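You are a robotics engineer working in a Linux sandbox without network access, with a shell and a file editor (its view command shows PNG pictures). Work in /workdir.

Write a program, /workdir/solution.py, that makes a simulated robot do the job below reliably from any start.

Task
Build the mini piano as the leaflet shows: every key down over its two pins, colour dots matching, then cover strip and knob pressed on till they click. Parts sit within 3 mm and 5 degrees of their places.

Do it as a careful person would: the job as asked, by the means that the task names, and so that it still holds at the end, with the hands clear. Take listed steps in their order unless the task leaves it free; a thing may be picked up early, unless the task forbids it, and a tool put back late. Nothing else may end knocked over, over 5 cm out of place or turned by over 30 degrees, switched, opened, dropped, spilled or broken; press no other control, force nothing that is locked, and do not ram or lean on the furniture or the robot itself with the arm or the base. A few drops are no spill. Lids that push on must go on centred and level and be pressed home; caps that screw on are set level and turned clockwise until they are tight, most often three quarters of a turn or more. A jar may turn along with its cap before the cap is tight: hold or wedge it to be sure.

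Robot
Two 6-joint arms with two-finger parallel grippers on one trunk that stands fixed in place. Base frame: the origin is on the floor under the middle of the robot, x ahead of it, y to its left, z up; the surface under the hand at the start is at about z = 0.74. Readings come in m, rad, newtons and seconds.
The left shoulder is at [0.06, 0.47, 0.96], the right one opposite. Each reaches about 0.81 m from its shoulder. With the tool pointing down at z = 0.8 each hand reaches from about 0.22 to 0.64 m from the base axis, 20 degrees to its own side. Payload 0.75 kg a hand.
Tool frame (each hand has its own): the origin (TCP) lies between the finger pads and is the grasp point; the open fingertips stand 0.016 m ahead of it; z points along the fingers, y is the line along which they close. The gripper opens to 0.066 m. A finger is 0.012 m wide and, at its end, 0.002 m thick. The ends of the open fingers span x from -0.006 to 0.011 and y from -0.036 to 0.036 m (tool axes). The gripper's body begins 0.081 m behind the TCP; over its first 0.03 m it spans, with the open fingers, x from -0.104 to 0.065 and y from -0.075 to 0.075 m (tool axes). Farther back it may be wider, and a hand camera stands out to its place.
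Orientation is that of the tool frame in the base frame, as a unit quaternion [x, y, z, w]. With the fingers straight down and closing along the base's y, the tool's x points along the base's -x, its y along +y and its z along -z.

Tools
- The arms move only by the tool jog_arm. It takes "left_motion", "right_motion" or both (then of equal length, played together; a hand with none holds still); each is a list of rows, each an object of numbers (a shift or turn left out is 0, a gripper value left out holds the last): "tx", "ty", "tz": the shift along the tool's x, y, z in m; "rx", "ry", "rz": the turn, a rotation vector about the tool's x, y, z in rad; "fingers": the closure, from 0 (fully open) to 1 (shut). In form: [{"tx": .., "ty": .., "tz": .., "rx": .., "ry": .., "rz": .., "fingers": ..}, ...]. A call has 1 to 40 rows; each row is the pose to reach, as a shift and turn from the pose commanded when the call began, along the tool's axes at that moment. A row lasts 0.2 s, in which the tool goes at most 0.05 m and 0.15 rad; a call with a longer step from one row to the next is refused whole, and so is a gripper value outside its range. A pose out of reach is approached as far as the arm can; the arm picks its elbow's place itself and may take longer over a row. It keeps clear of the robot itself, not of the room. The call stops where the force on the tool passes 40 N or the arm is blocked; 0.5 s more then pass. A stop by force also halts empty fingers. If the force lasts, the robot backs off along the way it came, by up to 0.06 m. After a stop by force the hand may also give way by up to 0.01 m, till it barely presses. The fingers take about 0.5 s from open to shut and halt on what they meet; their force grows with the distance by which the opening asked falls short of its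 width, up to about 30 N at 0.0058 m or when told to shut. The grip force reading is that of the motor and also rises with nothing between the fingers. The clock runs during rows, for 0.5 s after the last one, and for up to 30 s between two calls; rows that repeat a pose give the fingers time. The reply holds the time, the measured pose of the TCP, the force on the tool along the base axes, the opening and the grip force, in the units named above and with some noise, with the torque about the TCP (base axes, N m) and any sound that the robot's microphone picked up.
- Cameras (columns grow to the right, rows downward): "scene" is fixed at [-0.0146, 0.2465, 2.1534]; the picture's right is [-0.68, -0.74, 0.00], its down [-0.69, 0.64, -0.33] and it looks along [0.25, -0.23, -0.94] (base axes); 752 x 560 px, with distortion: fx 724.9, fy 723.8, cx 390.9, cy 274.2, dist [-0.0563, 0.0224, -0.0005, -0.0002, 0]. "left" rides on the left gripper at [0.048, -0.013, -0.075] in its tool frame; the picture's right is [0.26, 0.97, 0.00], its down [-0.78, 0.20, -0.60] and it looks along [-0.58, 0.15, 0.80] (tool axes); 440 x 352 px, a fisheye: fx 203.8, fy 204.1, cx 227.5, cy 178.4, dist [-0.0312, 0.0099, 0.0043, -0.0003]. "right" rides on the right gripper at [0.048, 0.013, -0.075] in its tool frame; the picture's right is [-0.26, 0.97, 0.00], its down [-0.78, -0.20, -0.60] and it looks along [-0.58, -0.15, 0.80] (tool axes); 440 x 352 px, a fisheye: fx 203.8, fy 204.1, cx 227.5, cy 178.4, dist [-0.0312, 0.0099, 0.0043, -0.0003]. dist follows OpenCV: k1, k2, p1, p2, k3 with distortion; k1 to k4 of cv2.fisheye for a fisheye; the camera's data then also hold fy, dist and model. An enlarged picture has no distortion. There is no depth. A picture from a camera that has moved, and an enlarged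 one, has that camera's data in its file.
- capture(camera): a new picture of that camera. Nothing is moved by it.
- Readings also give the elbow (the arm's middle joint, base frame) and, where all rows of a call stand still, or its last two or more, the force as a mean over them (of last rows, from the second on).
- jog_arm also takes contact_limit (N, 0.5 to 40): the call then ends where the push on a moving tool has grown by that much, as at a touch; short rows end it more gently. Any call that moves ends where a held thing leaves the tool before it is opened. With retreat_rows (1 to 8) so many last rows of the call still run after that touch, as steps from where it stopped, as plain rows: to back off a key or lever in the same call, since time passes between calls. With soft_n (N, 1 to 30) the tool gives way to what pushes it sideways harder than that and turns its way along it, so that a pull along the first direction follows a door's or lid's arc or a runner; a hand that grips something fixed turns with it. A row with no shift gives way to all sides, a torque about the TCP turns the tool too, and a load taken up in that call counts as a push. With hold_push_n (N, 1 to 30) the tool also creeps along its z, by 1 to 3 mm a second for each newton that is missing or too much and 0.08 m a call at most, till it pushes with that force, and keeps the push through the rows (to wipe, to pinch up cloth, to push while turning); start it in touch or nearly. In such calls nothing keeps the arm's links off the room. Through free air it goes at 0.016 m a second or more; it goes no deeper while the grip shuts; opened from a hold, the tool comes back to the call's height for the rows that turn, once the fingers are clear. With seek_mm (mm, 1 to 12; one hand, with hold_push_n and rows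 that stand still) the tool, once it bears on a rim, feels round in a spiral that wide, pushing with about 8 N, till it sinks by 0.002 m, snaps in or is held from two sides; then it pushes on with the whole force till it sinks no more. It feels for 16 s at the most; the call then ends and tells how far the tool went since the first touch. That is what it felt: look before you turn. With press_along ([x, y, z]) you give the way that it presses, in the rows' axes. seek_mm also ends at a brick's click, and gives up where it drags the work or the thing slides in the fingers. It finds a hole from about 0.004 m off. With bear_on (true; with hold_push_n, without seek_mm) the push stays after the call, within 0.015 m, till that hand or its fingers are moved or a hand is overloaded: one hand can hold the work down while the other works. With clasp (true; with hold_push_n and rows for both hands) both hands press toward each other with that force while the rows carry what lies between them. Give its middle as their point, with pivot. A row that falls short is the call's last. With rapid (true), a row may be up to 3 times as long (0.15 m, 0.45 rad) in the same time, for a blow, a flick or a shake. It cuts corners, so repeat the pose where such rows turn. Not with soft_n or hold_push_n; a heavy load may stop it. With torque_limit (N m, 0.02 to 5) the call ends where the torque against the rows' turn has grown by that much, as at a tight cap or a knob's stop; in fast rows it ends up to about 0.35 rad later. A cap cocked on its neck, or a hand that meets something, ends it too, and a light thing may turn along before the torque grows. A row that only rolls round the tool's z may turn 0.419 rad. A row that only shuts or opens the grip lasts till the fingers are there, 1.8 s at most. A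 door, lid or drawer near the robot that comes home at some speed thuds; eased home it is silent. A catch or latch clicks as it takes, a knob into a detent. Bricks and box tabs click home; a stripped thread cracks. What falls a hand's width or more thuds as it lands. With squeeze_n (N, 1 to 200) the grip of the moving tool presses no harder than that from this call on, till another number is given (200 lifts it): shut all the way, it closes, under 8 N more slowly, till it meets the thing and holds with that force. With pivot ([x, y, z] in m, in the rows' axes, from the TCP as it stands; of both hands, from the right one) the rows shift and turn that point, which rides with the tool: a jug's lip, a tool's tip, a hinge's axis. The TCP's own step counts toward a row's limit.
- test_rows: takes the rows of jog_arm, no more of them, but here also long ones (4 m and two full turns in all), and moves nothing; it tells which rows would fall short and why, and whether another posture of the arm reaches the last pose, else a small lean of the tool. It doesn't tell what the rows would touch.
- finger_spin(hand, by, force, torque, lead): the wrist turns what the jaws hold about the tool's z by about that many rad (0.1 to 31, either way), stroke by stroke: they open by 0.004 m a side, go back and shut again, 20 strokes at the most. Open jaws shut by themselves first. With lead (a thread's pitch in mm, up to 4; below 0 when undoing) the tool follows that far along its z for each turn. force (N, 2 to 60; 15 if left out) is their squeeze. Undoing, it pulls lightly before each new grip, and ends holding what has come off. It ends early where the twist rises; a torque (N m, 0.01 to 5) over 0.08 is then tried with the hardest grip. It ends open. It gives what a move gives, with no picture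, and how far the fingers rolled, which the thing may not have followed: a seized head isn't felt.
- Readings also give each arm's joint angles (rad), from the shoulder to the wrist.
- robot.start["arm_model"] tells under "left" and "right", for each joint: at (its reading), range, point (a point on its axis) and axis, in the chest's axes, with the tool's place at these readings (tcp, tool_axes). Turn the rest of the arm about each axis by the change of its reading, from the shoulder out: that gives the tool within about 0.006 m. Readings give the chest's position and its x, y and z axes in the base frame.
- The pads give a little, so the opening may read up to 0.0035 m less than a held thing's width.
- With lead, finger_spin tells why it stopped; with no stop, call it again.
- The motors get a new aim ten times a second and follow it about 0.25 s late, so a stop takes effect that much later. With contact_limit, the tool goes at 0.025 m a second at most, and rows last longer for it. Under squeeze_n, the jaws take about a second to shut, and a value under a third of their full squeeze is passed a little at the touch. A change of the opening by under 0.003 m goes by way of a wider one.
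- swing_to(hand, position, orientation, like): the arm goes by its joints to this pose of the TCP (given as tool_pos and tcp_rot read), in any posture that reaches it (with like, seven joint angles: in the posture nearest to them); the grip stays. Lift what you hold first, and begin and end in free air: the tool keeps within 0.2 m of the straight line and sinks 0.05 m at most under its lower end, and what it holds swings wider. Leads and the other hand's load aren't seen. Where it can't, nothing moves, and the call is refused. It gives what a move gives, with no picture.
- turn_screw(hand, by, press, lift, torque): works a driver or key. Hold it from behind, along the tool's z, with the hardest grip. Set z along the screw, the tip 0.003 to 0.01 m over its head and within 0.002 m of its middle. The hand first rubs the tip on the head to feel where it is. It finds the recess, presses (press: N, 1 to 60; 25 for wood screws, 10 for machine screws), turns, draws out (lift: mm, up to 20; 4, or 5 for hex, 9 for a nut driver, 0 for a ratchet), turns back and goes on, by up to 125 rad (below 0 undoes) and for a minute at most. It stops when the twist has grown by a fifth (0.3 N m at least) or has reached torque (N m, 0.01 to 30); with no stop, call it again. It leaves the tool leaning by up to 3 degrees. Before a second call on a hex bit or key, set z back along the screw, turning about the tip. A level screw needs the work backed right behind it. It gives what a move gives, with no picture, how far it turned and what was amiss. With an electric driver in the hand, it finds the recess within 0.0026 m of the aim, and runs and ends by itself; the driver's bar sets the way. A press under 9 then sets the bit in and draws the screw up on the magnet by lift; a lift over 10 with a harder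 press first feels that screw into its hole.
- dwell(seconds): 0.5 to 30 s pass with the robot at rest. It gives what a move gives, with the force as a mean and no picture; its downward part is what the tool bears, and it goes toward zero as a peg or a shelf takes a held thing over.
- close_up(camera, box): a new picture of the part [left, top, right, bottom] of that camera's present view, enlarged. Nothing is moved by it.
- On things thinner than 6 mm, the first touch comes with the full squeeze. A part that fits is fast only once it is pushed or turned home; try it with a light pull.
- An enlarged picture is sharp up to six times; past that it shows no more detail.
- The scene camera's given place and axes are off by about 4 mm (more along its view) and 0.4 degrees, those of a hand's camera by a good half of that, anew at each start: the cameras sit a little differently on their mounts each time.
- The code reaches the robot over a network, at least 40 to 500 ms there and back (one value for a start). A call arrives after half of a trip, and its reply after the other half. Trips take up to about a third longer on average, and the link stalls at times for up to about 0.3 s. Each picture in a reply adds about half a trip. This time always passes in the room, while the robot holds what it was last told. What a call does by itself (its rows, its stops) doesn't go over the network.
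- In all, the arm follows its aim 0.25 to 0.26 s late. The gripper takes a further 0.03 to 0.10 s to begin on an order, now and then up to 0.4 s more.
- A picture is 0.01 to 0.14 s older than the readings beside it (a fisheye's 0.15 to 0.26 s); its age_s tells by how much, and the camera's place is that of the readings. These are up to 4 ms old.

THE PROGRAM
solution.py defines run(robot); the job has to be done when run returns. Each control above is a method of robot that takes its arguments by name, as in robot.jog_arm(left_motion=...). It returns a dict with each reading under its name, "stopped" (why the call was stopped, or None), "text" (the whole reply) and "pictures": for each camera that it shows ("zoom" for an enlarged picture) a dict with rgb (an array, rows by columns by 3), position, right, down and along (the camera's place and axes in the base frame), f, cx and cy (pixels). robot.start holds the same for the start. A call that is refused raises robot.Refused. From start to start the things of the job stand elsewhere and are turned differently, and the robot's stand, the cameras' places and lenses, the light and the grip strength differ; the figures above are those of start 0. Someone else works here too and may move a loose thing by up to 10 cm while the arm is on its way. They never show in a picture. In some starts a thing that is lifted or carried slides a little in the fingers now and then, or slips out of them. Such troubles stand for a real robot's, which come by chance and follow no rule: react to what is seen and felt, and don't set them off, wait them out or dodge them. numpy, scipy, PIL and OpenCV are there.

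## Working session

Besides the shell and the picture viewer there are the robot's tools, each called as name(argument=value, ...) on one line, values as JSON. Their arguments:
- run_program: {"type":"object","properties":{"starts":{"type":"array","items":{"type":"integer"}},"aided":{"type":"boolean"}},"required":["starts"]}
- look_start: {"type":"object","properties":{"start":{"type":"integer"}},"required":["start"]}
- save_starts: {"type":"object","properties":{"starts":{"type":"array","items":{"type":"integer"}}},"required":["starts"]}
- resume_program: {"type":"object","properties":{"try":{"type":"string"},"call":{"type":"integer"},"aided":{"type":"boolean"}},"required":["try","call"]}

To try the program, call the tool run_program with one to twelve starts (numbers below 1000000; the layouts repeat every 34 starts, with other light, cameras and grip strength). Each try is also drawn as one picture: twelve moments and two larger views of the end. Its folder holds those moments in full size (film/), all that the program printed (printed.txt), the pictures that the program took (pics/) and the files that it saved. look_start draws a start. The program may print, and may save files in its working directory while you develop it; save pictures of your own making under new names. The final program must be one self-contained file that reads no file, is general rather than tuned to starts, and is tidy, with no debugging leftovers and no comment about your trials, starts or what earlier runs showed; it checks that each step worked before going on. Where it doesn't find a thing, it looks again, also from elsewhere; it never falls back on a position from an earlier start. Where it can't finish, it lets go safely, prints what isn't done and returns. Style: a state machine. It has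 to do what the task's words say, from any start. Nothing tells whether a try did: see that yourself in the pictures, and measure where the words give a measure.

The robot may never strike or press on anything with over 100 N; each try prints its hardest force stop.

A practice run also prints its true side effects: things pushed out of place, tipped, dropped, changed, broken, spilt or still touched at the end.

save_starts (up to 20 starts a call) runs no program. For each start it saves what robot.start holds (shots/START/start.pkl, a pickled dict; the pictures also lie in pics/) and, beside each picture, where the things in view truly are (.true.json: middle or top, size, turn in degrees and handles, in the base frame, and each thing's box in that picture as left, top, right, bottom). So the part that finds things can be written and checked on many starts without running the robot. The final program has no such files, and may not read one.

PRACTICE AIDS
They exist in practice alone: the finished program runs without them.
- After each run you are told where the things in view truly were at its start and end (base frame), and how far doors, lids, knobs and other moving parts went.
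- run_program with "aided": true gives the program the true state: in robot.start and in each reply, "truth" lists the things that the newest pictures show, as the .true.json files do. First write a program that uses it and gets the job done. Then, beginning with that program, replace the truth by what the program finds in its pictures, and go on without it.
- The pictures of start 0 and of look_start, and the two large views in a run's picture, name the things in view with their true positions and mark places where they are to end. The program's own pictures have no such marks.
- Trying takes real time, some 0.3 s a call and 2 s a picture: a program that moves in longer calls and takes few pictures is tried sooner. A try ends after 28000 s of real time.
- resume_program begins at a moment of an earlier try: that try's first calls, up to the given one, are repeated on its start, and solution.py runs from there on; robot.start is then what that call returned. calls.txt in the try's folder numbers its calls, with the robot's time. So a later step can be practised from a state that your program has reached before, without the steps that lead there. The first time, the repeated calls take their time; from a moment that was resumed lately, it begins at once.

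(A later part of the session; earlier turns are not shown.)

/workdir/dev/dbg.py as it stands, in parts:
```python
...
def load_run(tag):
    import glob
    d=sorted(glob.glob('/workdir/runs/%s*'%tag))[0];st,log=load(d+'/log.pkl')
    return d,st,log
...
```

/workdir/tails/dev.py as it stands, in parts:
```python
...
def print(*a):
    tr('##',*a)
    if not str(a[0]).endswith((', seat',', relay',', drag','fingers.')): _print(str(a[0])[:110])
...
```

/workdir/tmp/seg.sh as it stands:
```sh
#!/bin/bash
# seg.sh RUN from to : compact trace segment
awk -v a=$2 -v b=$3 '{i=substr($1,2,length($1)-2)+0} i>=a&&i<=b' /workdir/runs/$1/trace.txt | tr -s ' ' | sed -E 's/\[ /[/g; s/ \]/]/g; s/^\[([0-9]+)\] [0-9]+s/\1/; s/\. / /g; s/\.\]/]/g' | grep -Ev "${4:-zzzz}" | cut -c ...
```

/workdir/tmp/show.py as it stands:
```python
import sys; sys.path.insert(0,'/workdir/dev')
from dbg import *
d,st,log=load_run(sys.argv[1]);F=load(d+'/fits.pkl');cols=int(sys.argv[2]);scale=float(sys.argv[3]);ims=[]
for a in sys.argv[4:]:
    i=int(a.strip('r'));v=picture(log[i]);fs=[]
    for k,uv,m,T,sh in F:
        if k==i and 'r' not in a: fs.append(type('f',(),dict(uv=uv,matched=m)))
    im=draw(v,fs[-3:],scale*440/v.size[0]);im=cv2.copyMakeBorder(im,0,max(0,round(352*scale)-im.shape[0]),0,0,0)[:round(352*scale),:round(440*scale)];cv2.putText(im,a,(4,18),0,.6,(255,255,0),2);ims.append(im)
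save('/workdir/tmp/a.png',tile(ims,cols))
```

```bash
cd /workdir && cat src/40_tracker.py; grep -n "def black_shape" -A26 src/30_shapes.py
```

```text
# ---------------------------------------------------------------- fitting outlines to a picture

def hidden(points, eye, solids):
    ray = unit(eye - points)
    points = points + 1.2 * MM * ray
    length = np.linalg.norm(eye - points, axis=1)
    blocked = np.zeros(len(points), bool)
    for planes in solids:
        rate = ray @ planes[:, :3].T + 1e-12
        reach = -(points @ planes[:, :3].T + planes[:, 3]) / rate
        blocked |= np.where(rate < 0, reach, 0).max(1).clip(0) < np.where(rate > 0, reach, 9).min(1).clip(0, length)
    return blocked


def seen_edges(view, shape, T, covers=()):
    """The edges in sight with the thing at T in the camera: the edges, their points, and outward steps."""
    edges, eye = shape.edges, inverse(T)[:3, 3]
    ray = unit(eye - edges['point'])
    outward = unit(np.cross(edges['along'], ray))
    points = edges['point'] + edges['radius'][:, None] * outward
    facing = lambda name: (edges[name] * ray).sum(1)
    keep = ((facing('face') > edges['least']) | ~edges['face'].any(1)) & (facing('beyond') < 0.04)
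    keep &= (np.abs(facing('along')) < 0.93) & view.shows(view.pixels(apply(T, points)))
    edges, points, outward = edges[keep], points[keep], outward[keep]
    keep = ~hidden(points + 0.4 * MM * outward, eye, shape.solids)
    for side in (2, -2):
        inside = apply(T, points + side * outward * np.linalg.norm(eye - points, axis=1)[:, None] / view.f[0])
        keep &= ~hidden(inside, np.zeros(3), covers)
    return edges[keep], points[keep], outward[keep]


def edge_pixels(view, T, edges, points, outward):
    """Pixels of edge points, and the outward normals there."""
    uv = view.pixels(apply(T, points))
    normal = unit(view.pixels(apply(T, points + 1e-4 * edges['along'])) - uv)[:, ::-1] * (-1, 1)
    side = ((view.pixels(apply(T, points + 1e-4 * outward)) - uv) * normal).sum(1)
    return uv, normal * np.sign(side)[:, None]


def weigh(change, colour):
    return np.where(colour.any(-1), (change * colour).sum(-1), 0.6 * np.linalg.norm(change, axis=-1))


def find_edges(view, uv, normal, colour, reach):
    """Offsets along the normals to the best step of the right colour, and how clear each is."""
    steps = np.arange(-2 * int(reach + 2), 2 * int(reach + 2) + 1) * 0.5
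    strip = sample(view.smooth, uv[:, None] + normal[:, None] * steps[:, None])
    drop, level = weigh(strip[:, :-4] - strip[:, 4:], colour[:, None]), strip.max(2)
    contrast = (drop / (level[:, :-4] / 2 + level[:, 4:] / 2 + 12))[:, 1:-1]
    contrast = contrast * ((drop[:, 1:-1] >= drop[:, :-2]) & (drop[:, 1:-1] > drop[:, 2:]))
    steps = steps[3:-3]
    best = (np.minimum(contrast, 0.4) * np.exp(-(steps / reach) ** 2)).argmax(1)
    row = np.arange(len(best))
    a, b, c = (drop[row, best + i] for i in range(3))
    offset = steps[best] + np.clip(0.25 * (a - c) / np.minimum(a - 2 * b + c, -1e-6), -0.5, 0.5)
    return offset, np.clip((contrast[row, best] - 0.04) / 0.12, 0, 1)


class Fit:
    """The pose T of a shape in a camera, refined from `start`.

    It is expected at `guess`, within `spread`: shifts along the shape's axes, then turns about `pivot`.
    `share` is the part of the visible outline that the picture bears out.
    """

    def __init__(self, view, shape, guess, spread, covers=(), pivot=(0, 0, 0), reaches=(4, 2.5, 2), start=None):
        to_pivot = np.eye(6)
        to_pivot[:3, 3:] = np.cross(np.eye(3), pivot).T
        stiffness = to_pivot.T @ np.diag(np.array(spread, float) ** -2) @ to_pivot
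        self.T = guess if start is None else start
        self.share, self.merit, self.count, self.information = 0.0, 0.0, 0, np.zeros((6, 6))
        for reach in reaches:
            edges, points, outward = seen_edges(view, shape, self.T, covers)
            if len(edges) < 8:
                self.share = self.merit = 0.0
                return
            uv, normal = edge_pixels(view, self.T, edges, points, outward)
            offset, clarity = find_edges(view, uv, normal, edges['colour'], reach)
            J = np.stack([((view.pixels(apply(nudge(self.T, step), points)) - uv) * normal).sum(1)
                          for step in np.eye(6) * 1e-5], 1) / 1e-5
            away, twist = twist_between(guess, self.T), np.zeros(6)
            for scale in (1, 0.6, 0.4, 0.3):
                weight = edges['trust'] * clarity / edges['noise'] ** 2
                weight /= (1 + ((offset - J @ twist) / scale / reach) ** 2) ** 2
                self.information = J.T @ (J * weight[:, None])
                twist = np.linalg.solve(self.information + stiffness, J.T @ (weight * offset) - stiffness @ away)
            self.T = nudge(self.T, twist)
            self.matched = (np.abs(offset - J @ twist) < 1) & (clarity > 0.2)
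            self.uv, self.count = uv + normal * (J @ twist)[:, None], len(edges)
            self.share = np.average(self.matched, weights=edges['trust'])
            self.merit = self.share ** 2 * edges['trust'].sum() * np.exp(-away @ stiffness @ away / 60)


def support(view, shape, T, rival, covers):
    """How many edge points bear out pose T where a rival pose would put them elsewhere."""
    edges, points, outward = seen_edges(view, shape, T, covers)
    if not len(edges):
        return 0
    uv, normal = edge_pixels(view, T, edges, points, outward)
    offset, clarity = find_edges(view, uv, normal, edges['colour'], 2)
    apart = np.abs(((view.pixels(apply(rival, points)) - uv) * normal).sum(1)) > 2
    return np.sum(apart & (np.abs(offset) < 1) & (clarity > 0.3))


def refutes(view, shape, new, old, covers):
    """Whether the picture speaks clearly for the new fit against the old."""
    return support(view, shape, new.T, old.T, covers) > 1.7 * support(view, shape, old.T, new.T, covers) + 5


def likely_poses(view, shape, T, ranges, covers, pivot):
    """Of the poses within `ranges` of T, the few unlike ones whose outline has the most contrast."""
    seen = seen_edges(view, shape, T, covers)
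    if len(seen[0]) < 8 or not np.any(ranges):
        return [T]
    edges, points, outward = (array[::len(array) // 130 + 1] for array in seen)
    uv, normal = edge_pixels(view, T, edges, points, outward)
    pivot = shift(*pivot)
    moved = lambda twists: (T @ pivot @ pose(Rotation.from_rotvec(twists[:, 3:]).as_matrix(), twists[:, :3])
                            @ inverse(pivot))
    travel = np.linalg.norm(view.pixels(apply(moved(np.eye(6) * 1e-4), points)) - uv, axis=-1).mean(1) / 1e-4
    counts = np.array(ranges) * travel / 2.6
    while np.prod(2 * np.ceil(counts) + 1) > 20000:
        counts *= 0.93
    guesses = moved(grid(*[np.arange(-n, n + 1) * limit / max(n, 1) for n, limit in zip(np.ceil(counts), ranges)]))
    scores = []
    for some in np.array_split(guesses.astype(np.float32), len(guesses) // 1000 + 1):
        uv = view.pixels(apply(some, points))
        change = weigh(sample(view.evened, uv - 2 * normal) - sample(view.evened, uv + 2 * normal), edges['colour'])
        scores.append(change.clip(-0.3, 0.3) @ edges['trust'])
    ranked, likely = guesses[np.argsort(-np.concatenate(scores))[:300]], []
    while len(ranked) and len(likely) < 3:
        likely.append(ranked[0])
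        uv = view.pixels(apply(ranked, points))
        ranked = ranked[np.linalg.norm(uv - uv[0], axis=-1).mean(1) > 3.5]
    return likely


def best_of(fits):
    return max(fits, key=lambda fit: fit.merit)


def search(view, shape, T, ranges, spread, covers=(), pivot=None, reaches=(4, 2.5, 2)):
    """The best fit within `ranges` of T: shifts along the shape's axes, then turns about `pivot`."""
    pivot = shape.edges['point'].mean(0) if pivot is None else pivot
    return best_of(Fit(view, shape, T, spread, covers, pivot, reaches, start)
                   for start in likely_poses(view, shape, T, ranges, covers, pivot))
153:def black_shape():
154-    """A black key; its origin lies under the rear hole. Its gloss may be darker or brighter than the ground."""
155-    shape, cap = Shape(1.8), rectangle(-77, -20.4, -4.95, 4.95, 27)
156-    shape.block(*box(-82, 12, -6, 6, 0, KEY_HEIGHT), ANY, 3, least=0.03)
157-    shape.block(rectangle(-82, -20.4, -6, 6, KEY_HEIGHT), cap, ANY, 3, False, least=0.03)
158-    shape.top(cap, ANY, 4)
159-    shape.top(rectangle(-30, 12, -6, 6, KEY_HEIGHT), ANY, 3)
160-    shape.ring((0, 0, KEY_HEIGHT), 2.7, -BRIGHT, 12)
161-    return shape
162-
163-
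164-def cover_shape():
165-    shape = Shape(1.2)
166-    shape.top(rectangle(-112, 112, -21, 21, 18), ANY, 3.5)
167-    for side in (1, -1):
168-        shape.line((90 * side, 21 * side, 0), (-90 * side, 21 * side, 0), RED, 8, face=(0, side, 0))
169-        shape.ring((104 * side, 0, 18), 3.3, -BRIGHT, 14)
170-    shape.solid(sum(box(-112, 112, -21, 21, COVER_LIP, 18), []))
171-    shape.solid(sum(box(-94, 94, -21, 21, 0, COVER_LIP), []))
172-    return shape
173-
174-
175-def knob_shape():
176-    shape = Shape(1.0)
177-    shape.ring((0, 0, 18), 7.9, BRIGHT, 32)
178-    shape.rod(0, 0, 2, 14, 10.8, -BRIGHT, 1.5)
179-    shape.solid([(10.3 * np.cos(a), 10.3 * np.sin(a), z) for a in np.arange(8) * np.pi / 4 for z in (0, 17)])
```

View /workdir/tmp/a.png

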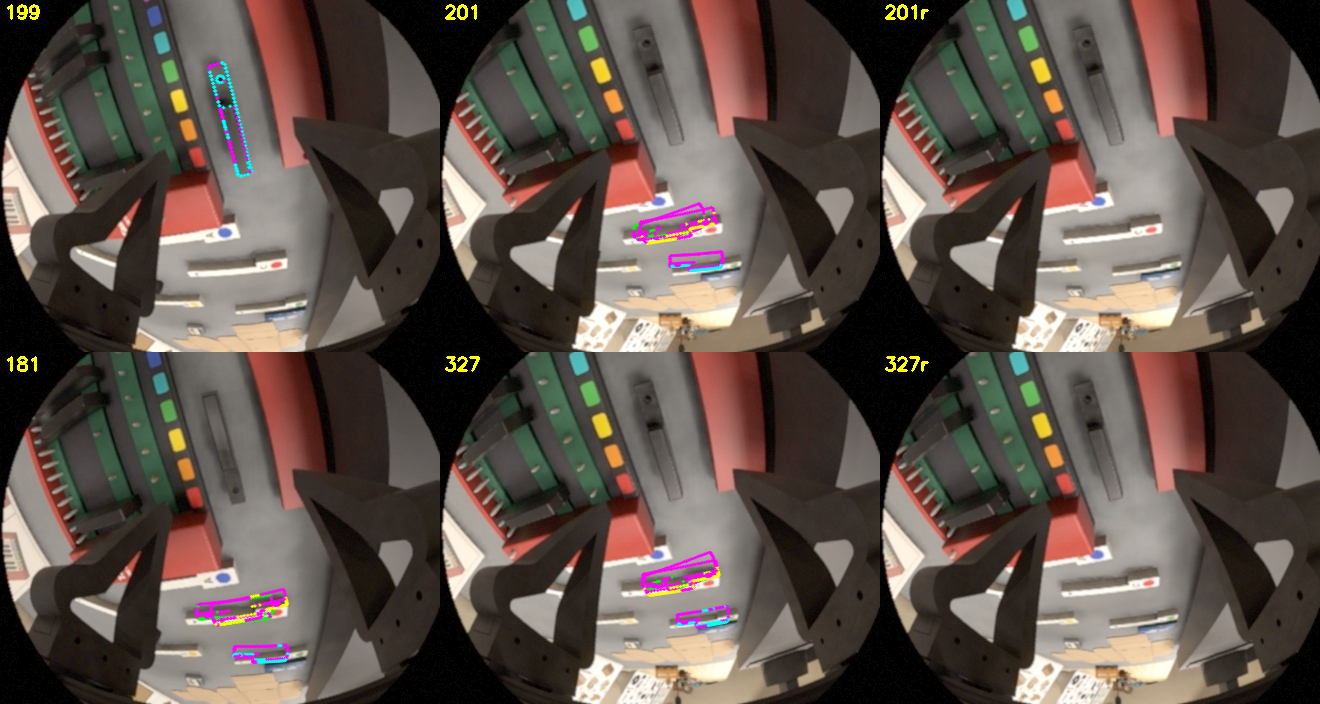

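View /workdir/runs/023_start96/film.png

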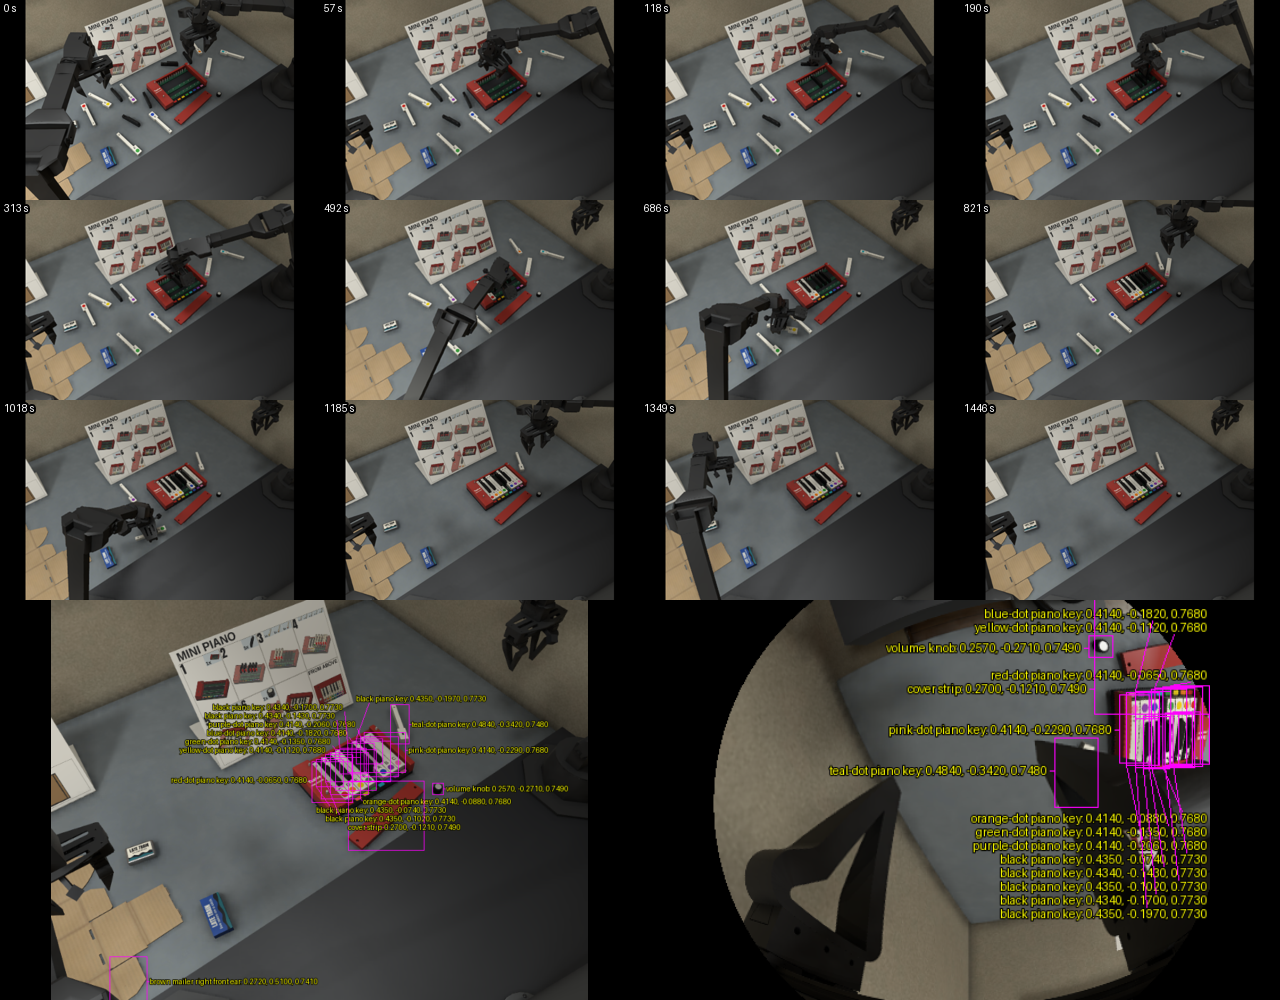

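```bash
cd /workdir && bash tmp/seg.sh 023_start96 404 470 'rival' | head -50; grep -A3 -B3 "held thing" runs/023_start87/trace.txt | cut -c1-150; grep -h -E "black key|yellow key" runs/023_start87/trace.txt | tail -12 | cut -c1-100
```

```text
404 frame 0.78/1074 [-0.2 -0.1 -0.4 -0.9 3.7 1.2]
404 -> choose
404 ## teal key: right arm, seat
404 -> approach cost 0.1 grip [-94 -1.7 9.6] z [-1.2 -0 -9.9] x 1.0 src [372.8 -544.3] goal [472.3 -144.3]
406 sight 0.81/116 [-4.2 3.8 0.6 1.8 0.2 5.1] tip [2.7 -3 59.8]
406 cal 0.81 [-4.2 3.8 0.6 1.8 0.2 5.1] -> [-3.3 2.9 0.5 2.2 0 5]
406 -> grasp
408 sight 0.89/98 [1.3 0.5 -0 1.6 -0.4 -0.4] tip [-1.6 0.4 20.2]
410 sight 0.89/98 [-0.5 -0.2 -0 0.3 -1.3 -1.1] tip [1 1.7 0.5]
412 !! ['stopped in row 10 (right hand): the held thing left the tool; the commanded pose is now the measured one']
412 ## Trouble in grasp: the right arm was stopped: stopped in row 10 (right hand): the held thing left the tool; the co
417 -> survey
420 meas 190 0.98 [397.7 -532.6]
420 unfound []
420 -> choose
420 ## teal key: right arm, seat
420 -> approach cost 0.1 grip [-94 -1.7 9.6] z [1.2 0 -9.9] x -1.0 src [397.7 -532.6] goal [472.3 -144.3]
422 sight 0.95/115 [0.9 2.5 0.2 -0.2 1.4 4.1] tip [-0.8 -1.8 59]
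422 cal 0.95 [0.9 2.5 0.2 -0.2 1.4 4.1] -> [0.8 2.2 0.2 -0.3 1.3 3.9]
422 -> grasp
424 sight 0.83/144 [-0.4 -0.9 0.1 -1.6 0.1 -0.7] tip [-0.7 1.1 18.6]
426 sight 0.84/133 [0.3 0.3 0.6 -1.6 -0.6 0] tip [-0.1 -1.1 -0.2]
429 load 0.73/132 [0.4 0.3 0.1 0.4 -1.8 3.6] at [-94.5 -1.6 9.5] w 22.0
429 -> line_up
431 !! ['heard: thud', 'stopped in row 18 (right hand): the held thing left the tool; the commanded pose is now the meas
431 ## Trouble in line_up: the right arm was stopped: stopped in row 18 (right hand): the held thing left the tool; the 
436 -> survey
442 unfound ['teal key']
448 unfound ['teal key']
450 unfound ['teal key']
452 unfound ['teal key']
454 meas 190 0.23 [188.2 -360.6]
454 unfound ['teal key']
456 unfound ['teal key']
458 unfound ['teal key']
460 unfound ['teal key']
463 unfound ['teal key']
465 unfound ['teal key']
467 unfound ['teal key']
469 unfound ['teal key']
469 -> choose
469 ## blue key: right arm, seat
469 -> approach cost 0.3 grip [-94 1.7 9.6] z [-1.2 0 -9.9] x -1.0 src [241.3 54] goal [472.4 -171.1]
[426] 808s  sight 0.83/132 [-1.1 -1.2 -1.5 -0.8  0.7 -0.3] tip [-0.6  2.   1.1]
[429] 812s  load 0.75/81 [ 1.4  0.2  1.3 -0.  -0.7  2.4] at [-95.9  -5.   10.3] w 22.3
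[429] 812s -> line_up
[430] 816s !! ['stopped in row 11 (right hand): the held thing left the tool; the commanded pose is now the measured one']
[430] 816s ## Trouble in line_up: the right arm was stopped: stopped in row 11 (right hand): the held thing left the tool; the commanded pose is now t
[435] 824s -> survey
[441] 828s  unfound ['green key']
[447] 837s  unfound ['green key']
--
[466] 907s  sight 0.91/137 [ 0.1  0.4 -0.3 -2.2 -0.3 -2.5] tip [-1.8 -1.4 27.6]
[468] 909s  sight 0.76/147 [-0.1 -0.2 -0.2 -0.3  1.7  1.7] tip [-0.7  0.8  2.9]
[470] 911s  sight 0.80/147 [ 0.2 -0.1  0.1  1.1  1.4 -0.5] tip [-0.7  0.3  0.4]
[472] 916s !! ['stopped in row 10 (left hand): the held thing left the tool; the commanded pose is now the measured one']
[472] 916s ## Trouble in grasp: the left arm was stopped: stopped in row 10 (left hand): the held thing left the tool; the commanded pose is now the m
[477] 924s -> survey
[483] 928s  unfound ['green key']
[489] 936s  unfound ['green key']
[69] 136s ## black key: right arm, seat
[91] 176s ## black key: right arm, seat
[113] 215s ## black key: left arm, relay
[136] 259s ## black key: right arm, seat
[166] 316s ## black key: right arm, relay
[190] 358s ## black key: right arm, seat
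[268] 499s ## yellow key: left arm, relay
[273] 518s ## Trouble in grasp: the yellow key is not under the hand
[279] 530s ## yellow key: left arm, relay
[288] 552s ## The yellow key has slid in the fingers.
[297] 574s ## yellow key: right arm, seat
[319] 616s ## The yellow key has slid in the fingers.
```

```bash
cd /workdir && cat dev/dbg.py | head -50; python3 - <<'E'
import sys; sys.path.insert(0,'/workdir/dev')
from dbg import *
d,st,log=load_run('023_start96')
for i in range(429,470):
    if log[i][0] in('capture','close_up'): print(i,log[i][0],log[i][1],end='; ')
E
python3 tmp/show.py 023_start96 3 1.0 429r 441r 450r 452r 454r 456r
```

```text
import sys,pickle; sys.path.insert(0,'/workdir/dev')
from lib import *
np.set_printoptions(precision=1,suppress=True,linewidth=200)
def draw(view,fits=(),scale=2,gain=.7,covers=()):
    im=(255*(view.rgb/255)**gain).astype(np.uint8)
    if covers:
        g=grid(np.linspace(-1.2,1.2,300),np.linspace(-1,1,250));a=np.linalg.norm(g,axis=1,keepdims=True)+1e-9;P=np.c_[g/a*np.sin(a),np.cos(a)]*.3
        uv=view.pixels(P[hidden(P,np.zeros(3),covers)]);uv=uv[view.shows(uv)].round().astype(int);im[uv[:,1],uv[:,0],2]=160
    im=cv2.resize(im,None,fx=scale,fy=scale,interpolation=cv2.INTER_CUBIC)
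    for f,col in zip(fits,[(0,255,255),(0,255,0),(255,255,0)]*9):
        if not hasattr(f,'uv'): continue
        for u,ok in zip(f.uv,f.matched): cv2.circle(im,tuple(np.round(((u+.5)*scale-.5)*8).astype(int)),8,col if ok else (255,0,255),-1,cv2.LINE_AA,3)
    return im
def save(path,rgb): cv2.imwrite(path,np.ascontiguousarray(rgb[:,:,::-1]))
def tile(ims,cols):
    ims=list(ims);ims+=[0*ims[0]]*(-len(ims)%cols);return np.vstack([np.hstack(ims[i:i+cols]) for i in range(0,len(ims),cols)])
def load(p): return pickle.load(open(p,'rb'))
def load_run(tag):
    import glob
    d=sorted(glob.glob('/workdir/runs/%s*'%tag))[0];st,log=load(d+'/log.pkl')
    return d,st,log
def picture(entry):
    p=dict(list(entry[2]['pictures'].values())[0])
    if p['rgb'].ndim<3: p['rgb']=cv2.imdecode(p['rgb'],1)
    return View(p)
429 capture {'camera': 'right'}; 438 capture {'camera': 'scene'}; 439 close_up {'camera': 'scene', 'box': [356, 78, 615, 272]}; 440 close_up {'camera': 'scene', 'box': [289, 5, 515, 175]}; 441 close_up {'camera': 'scene', 'box': [287, 0, 504, 162]}; 442 close_up {'camera': 'scene', 'box': [291, 39, 534, 221]}; 444 capture {'camera': 'scene'}; 445 close_up {'camera': 'scene', 'box': [356, 78, 615, 272]}; 446 close_up {'camera': 'scene', 'box': [289, 5, 515, 175]}; 447 close_up {'camera': 'scene', 'box': [287, 0, 504, 162]}; 448 close_up {'camera': 'scene', 'box': [291, 39, 534, 221]}; 450 capture {'camera': 'right'}; 452 capture {'camera': 'right'}; 454 capture {'camera': 'right'}; 456 capture {'camera': 'right'}; 458 capture {'camera': 'right'}; 460 capture {'camera': 'right'}; 463 capture {'camera': 'left'}; 465 capture {'camera': 'left'}; 467 capture {'camera': 'left'}; 469 capture {'camera': 'left'}; 
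```

```bash
cd /workdir && python3 tmp/show.py 023_start96 3 1.0 429r 439r 450r 452r 454r 456r
```

```text
(no output)
```

View /workdir/tmp/a.png

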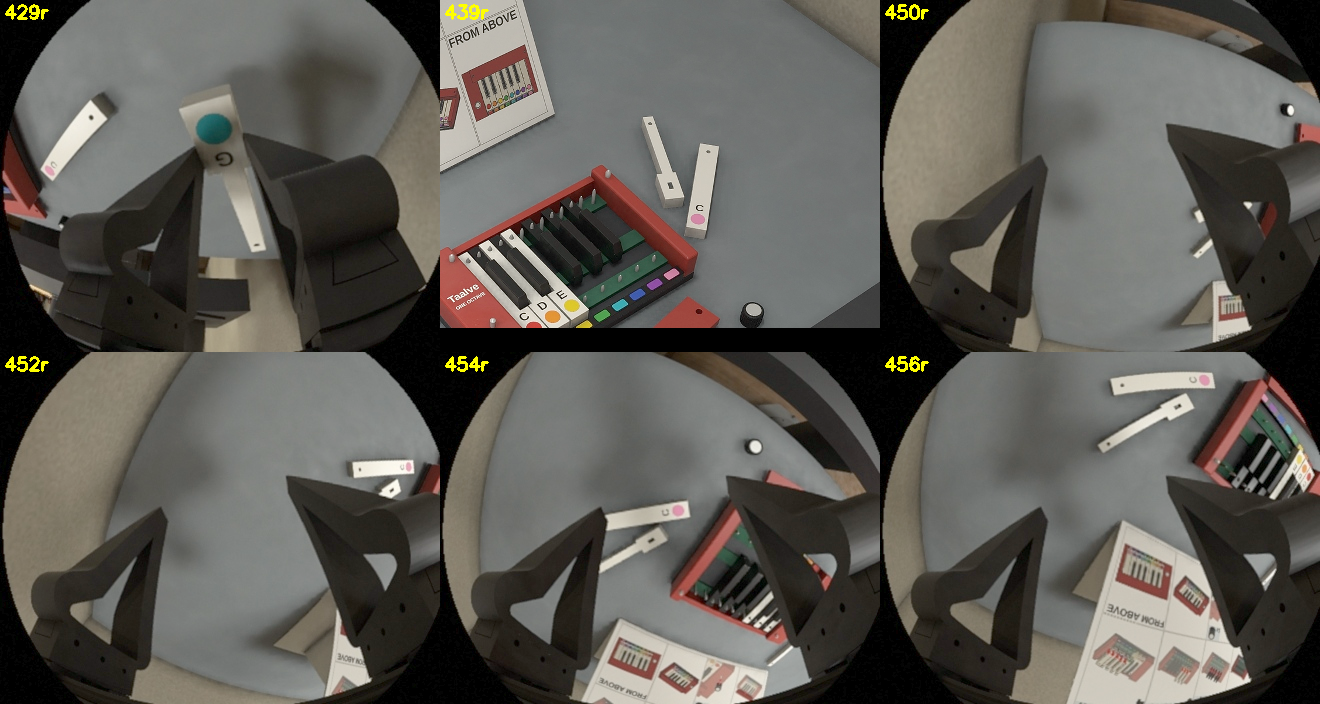

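```bash
cd /workdir
grep -E '##|!!|-> approach' runs/023_start90/trace.txt | tr -s ' ' | cut -c1-230 | tail -52 | grep -v Trouble | head -40
```

```text
[395] 932s -> approach cost 2.5 grip [-94. -5. 10.5] z [ 2.8 -0. -9.6] x 1.0 src [251.1 169.3] goal [414.3 -95.4]
[400] 952s !! ["right hand out of reach, approached as far as the arm can: row 5 (row 5: the arm would meet the robot's body; short by 0.003 m and 0.0 rad)"]
[407] 965s ## green key: right arm, seat
[407] 965s -> approach cost 2.5 grip [-94. -5. 10.5] z [ 2.8 0. -9.6] x -1.0 src [251.1 169.3] goal [414.3 -95.4]
[412] 985s !! ["right hand out of reach, approached as far as the arm can: row 5 (row 5: the arm would meet the robot's body; short by 0.004 m and 0.0 rad)"]
[419] 998s ## green key: left arm, relay
[419] 998s -> approach cost 4.5 grip [-42. 0. 5.5] z [ 2.8 0. -9.6] x -1.0 src [251.1 169.3] goal [246.5 47.7]
[439] 1055s ## green key: right arm, seat
[439] 1055s -> approach cost 1.0 grip [-94. -5. 11.2] z [-4.1 -0. -9.1] x 1.0 src [248.1 47.3] goal [414.3 -95.4]
[464] 1118s ## purple key: left arm, relay
[464] 1118s -> approach cost 3.6 grip [-62. 0. 4.6] z [-1.2 0. -9.9] x -1.0 src [456.1 144.9] goal [261. 171.3]
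[482] 1167s ## purple key: right arm, seat
[482] 1167s -> approach cost 0.2 grip [-94. 5. 9.6] z [ 1.2 0. -9.9] x -1.0 src [260.8 169.5] goal [ 414.3 -176. ]
[488] 1189s !! ["right hand out of reach, approached as far as the arm can: row 8 (row 8: the arm would meet the robot's body; short by 0.003 m and 0.0 rad)"]
[495] 1204s ## purple key: right arm, seat
[495] 1204s -> approach cost 0.2 grip [-94. 5. 9.6] z [ 1.2 -0. -9.9] x 1.0 src [261.6 168.2] goal [ 414.3 -176. ]
[531] 1288s ## pink key: right arm, relay
[531] 1288s -> approach cost 3.2 grip [-62. 0. 4.6] z [-1.2 0. -9.9] x -1.0 src [ 289.1 -280.3] goal [ 327.6 -283.8]
[552] 1338s ## pink key: right arm, seat
[552] 1338s -> approach cost 0.1 grip [-94. -0. 9.6] z [-1.2 0. -9.9] x -1.0 src [ 330.7 -281.7] goal [ 414.3 -194.4]
[576] 1386s ## cover strip: right arm, drag
[576] 1386s -> approach cost 5.6 grip [ 0. 0. 18.] z [ -0. -0. -10.] x 1.0 src [212.4 -98.1] goal [ 248.4 -248.1]
[579] 1399s !! ["right hand out of reach, approached as far as the arm can: row 3 (row 3: the arm would meet the robot's body; short by 0.003 m and 0.0 rad)"]
[586] 1413s ## cover strip: right arm, drag
[586] 1413s -> approach cost 5.6 grip [ 0. 0. 18.] z [ -0. -0. -10.] x 1.0 src [212.4 -98.2] goal [ 248.4 -248.2]
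[589] 1430s !! ["right hand out of reach, approached as far as the arm can: row 3 (row 3: the arm would meet the robot's body; short by 0.006 m and 0.0 rad)"]
[596] 1444s ## cover strip: right arm, drag
[596] 1444s -> approach cost 5.6 grip [ 0. 0. 18.] z [ -0. -0. -10.] x 1.0 src [212.4 -98.1] goal [ 248.4 -248.1]
[599] 1462s !! ["right hand out of reach, approached as far as the arm can: row 4 (row 4: the arm would meet the robot's body; short by 0.008 m and 0.0 rad)"]
[606] 1477s ## cover strip: right arm, drag
[606] 1477s -> approach cost 5.6 grip [ 0. 0. 18.] z [ -0. -0. -10.] x 1.0 src [212.4 -98.1] goal [ 248.4 -248.1]
[609] 1493s !! ["right hand out of reach, approached as far as the arm can: row 4 (row 4: the arm would meet the robot's body; short by 0.008 m and 0.0 rad)"]
[616] 1507s ## cover strip: right arm, drag
[616] 1507s -> approach cost 5.6 grip [ 0. 0. 18.] z [ -0. -0. -10.] x 1.0 src [212.4 -98.1] goal [ 248.4 -248.1]
[619] 1525s !! ["right hand out of reach, approached as far as the arm can: row 4 (row 4: the arm would meet the robot's body; short by 0.009 m and 0.0 rad)"]
[626] 1539s ## cover strip: right arm, drag
[626] 1539s -> approach cost 5.6 grip [ 0. 0. 18.] z [ -0. -0. -10.] x 1.0 src [212.4 -98.1] goal [ 248.4 -248.1]
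[629] 1556s !! ["right hand out of reach, approached as far as the arm can: row 3 (row 3: the arm would meet the robot's body; short by 0.004 m and 0.0 rad)"]
[636] 1570s ## cover strip: right arm, drag
[636] 1570s -> approach cost 5.6 grip [ 0. 0. 18.] z [ -0. -0. -10.] x 1.0 src [212.4 -98.1] goal [ 248.4 -248.1]
```

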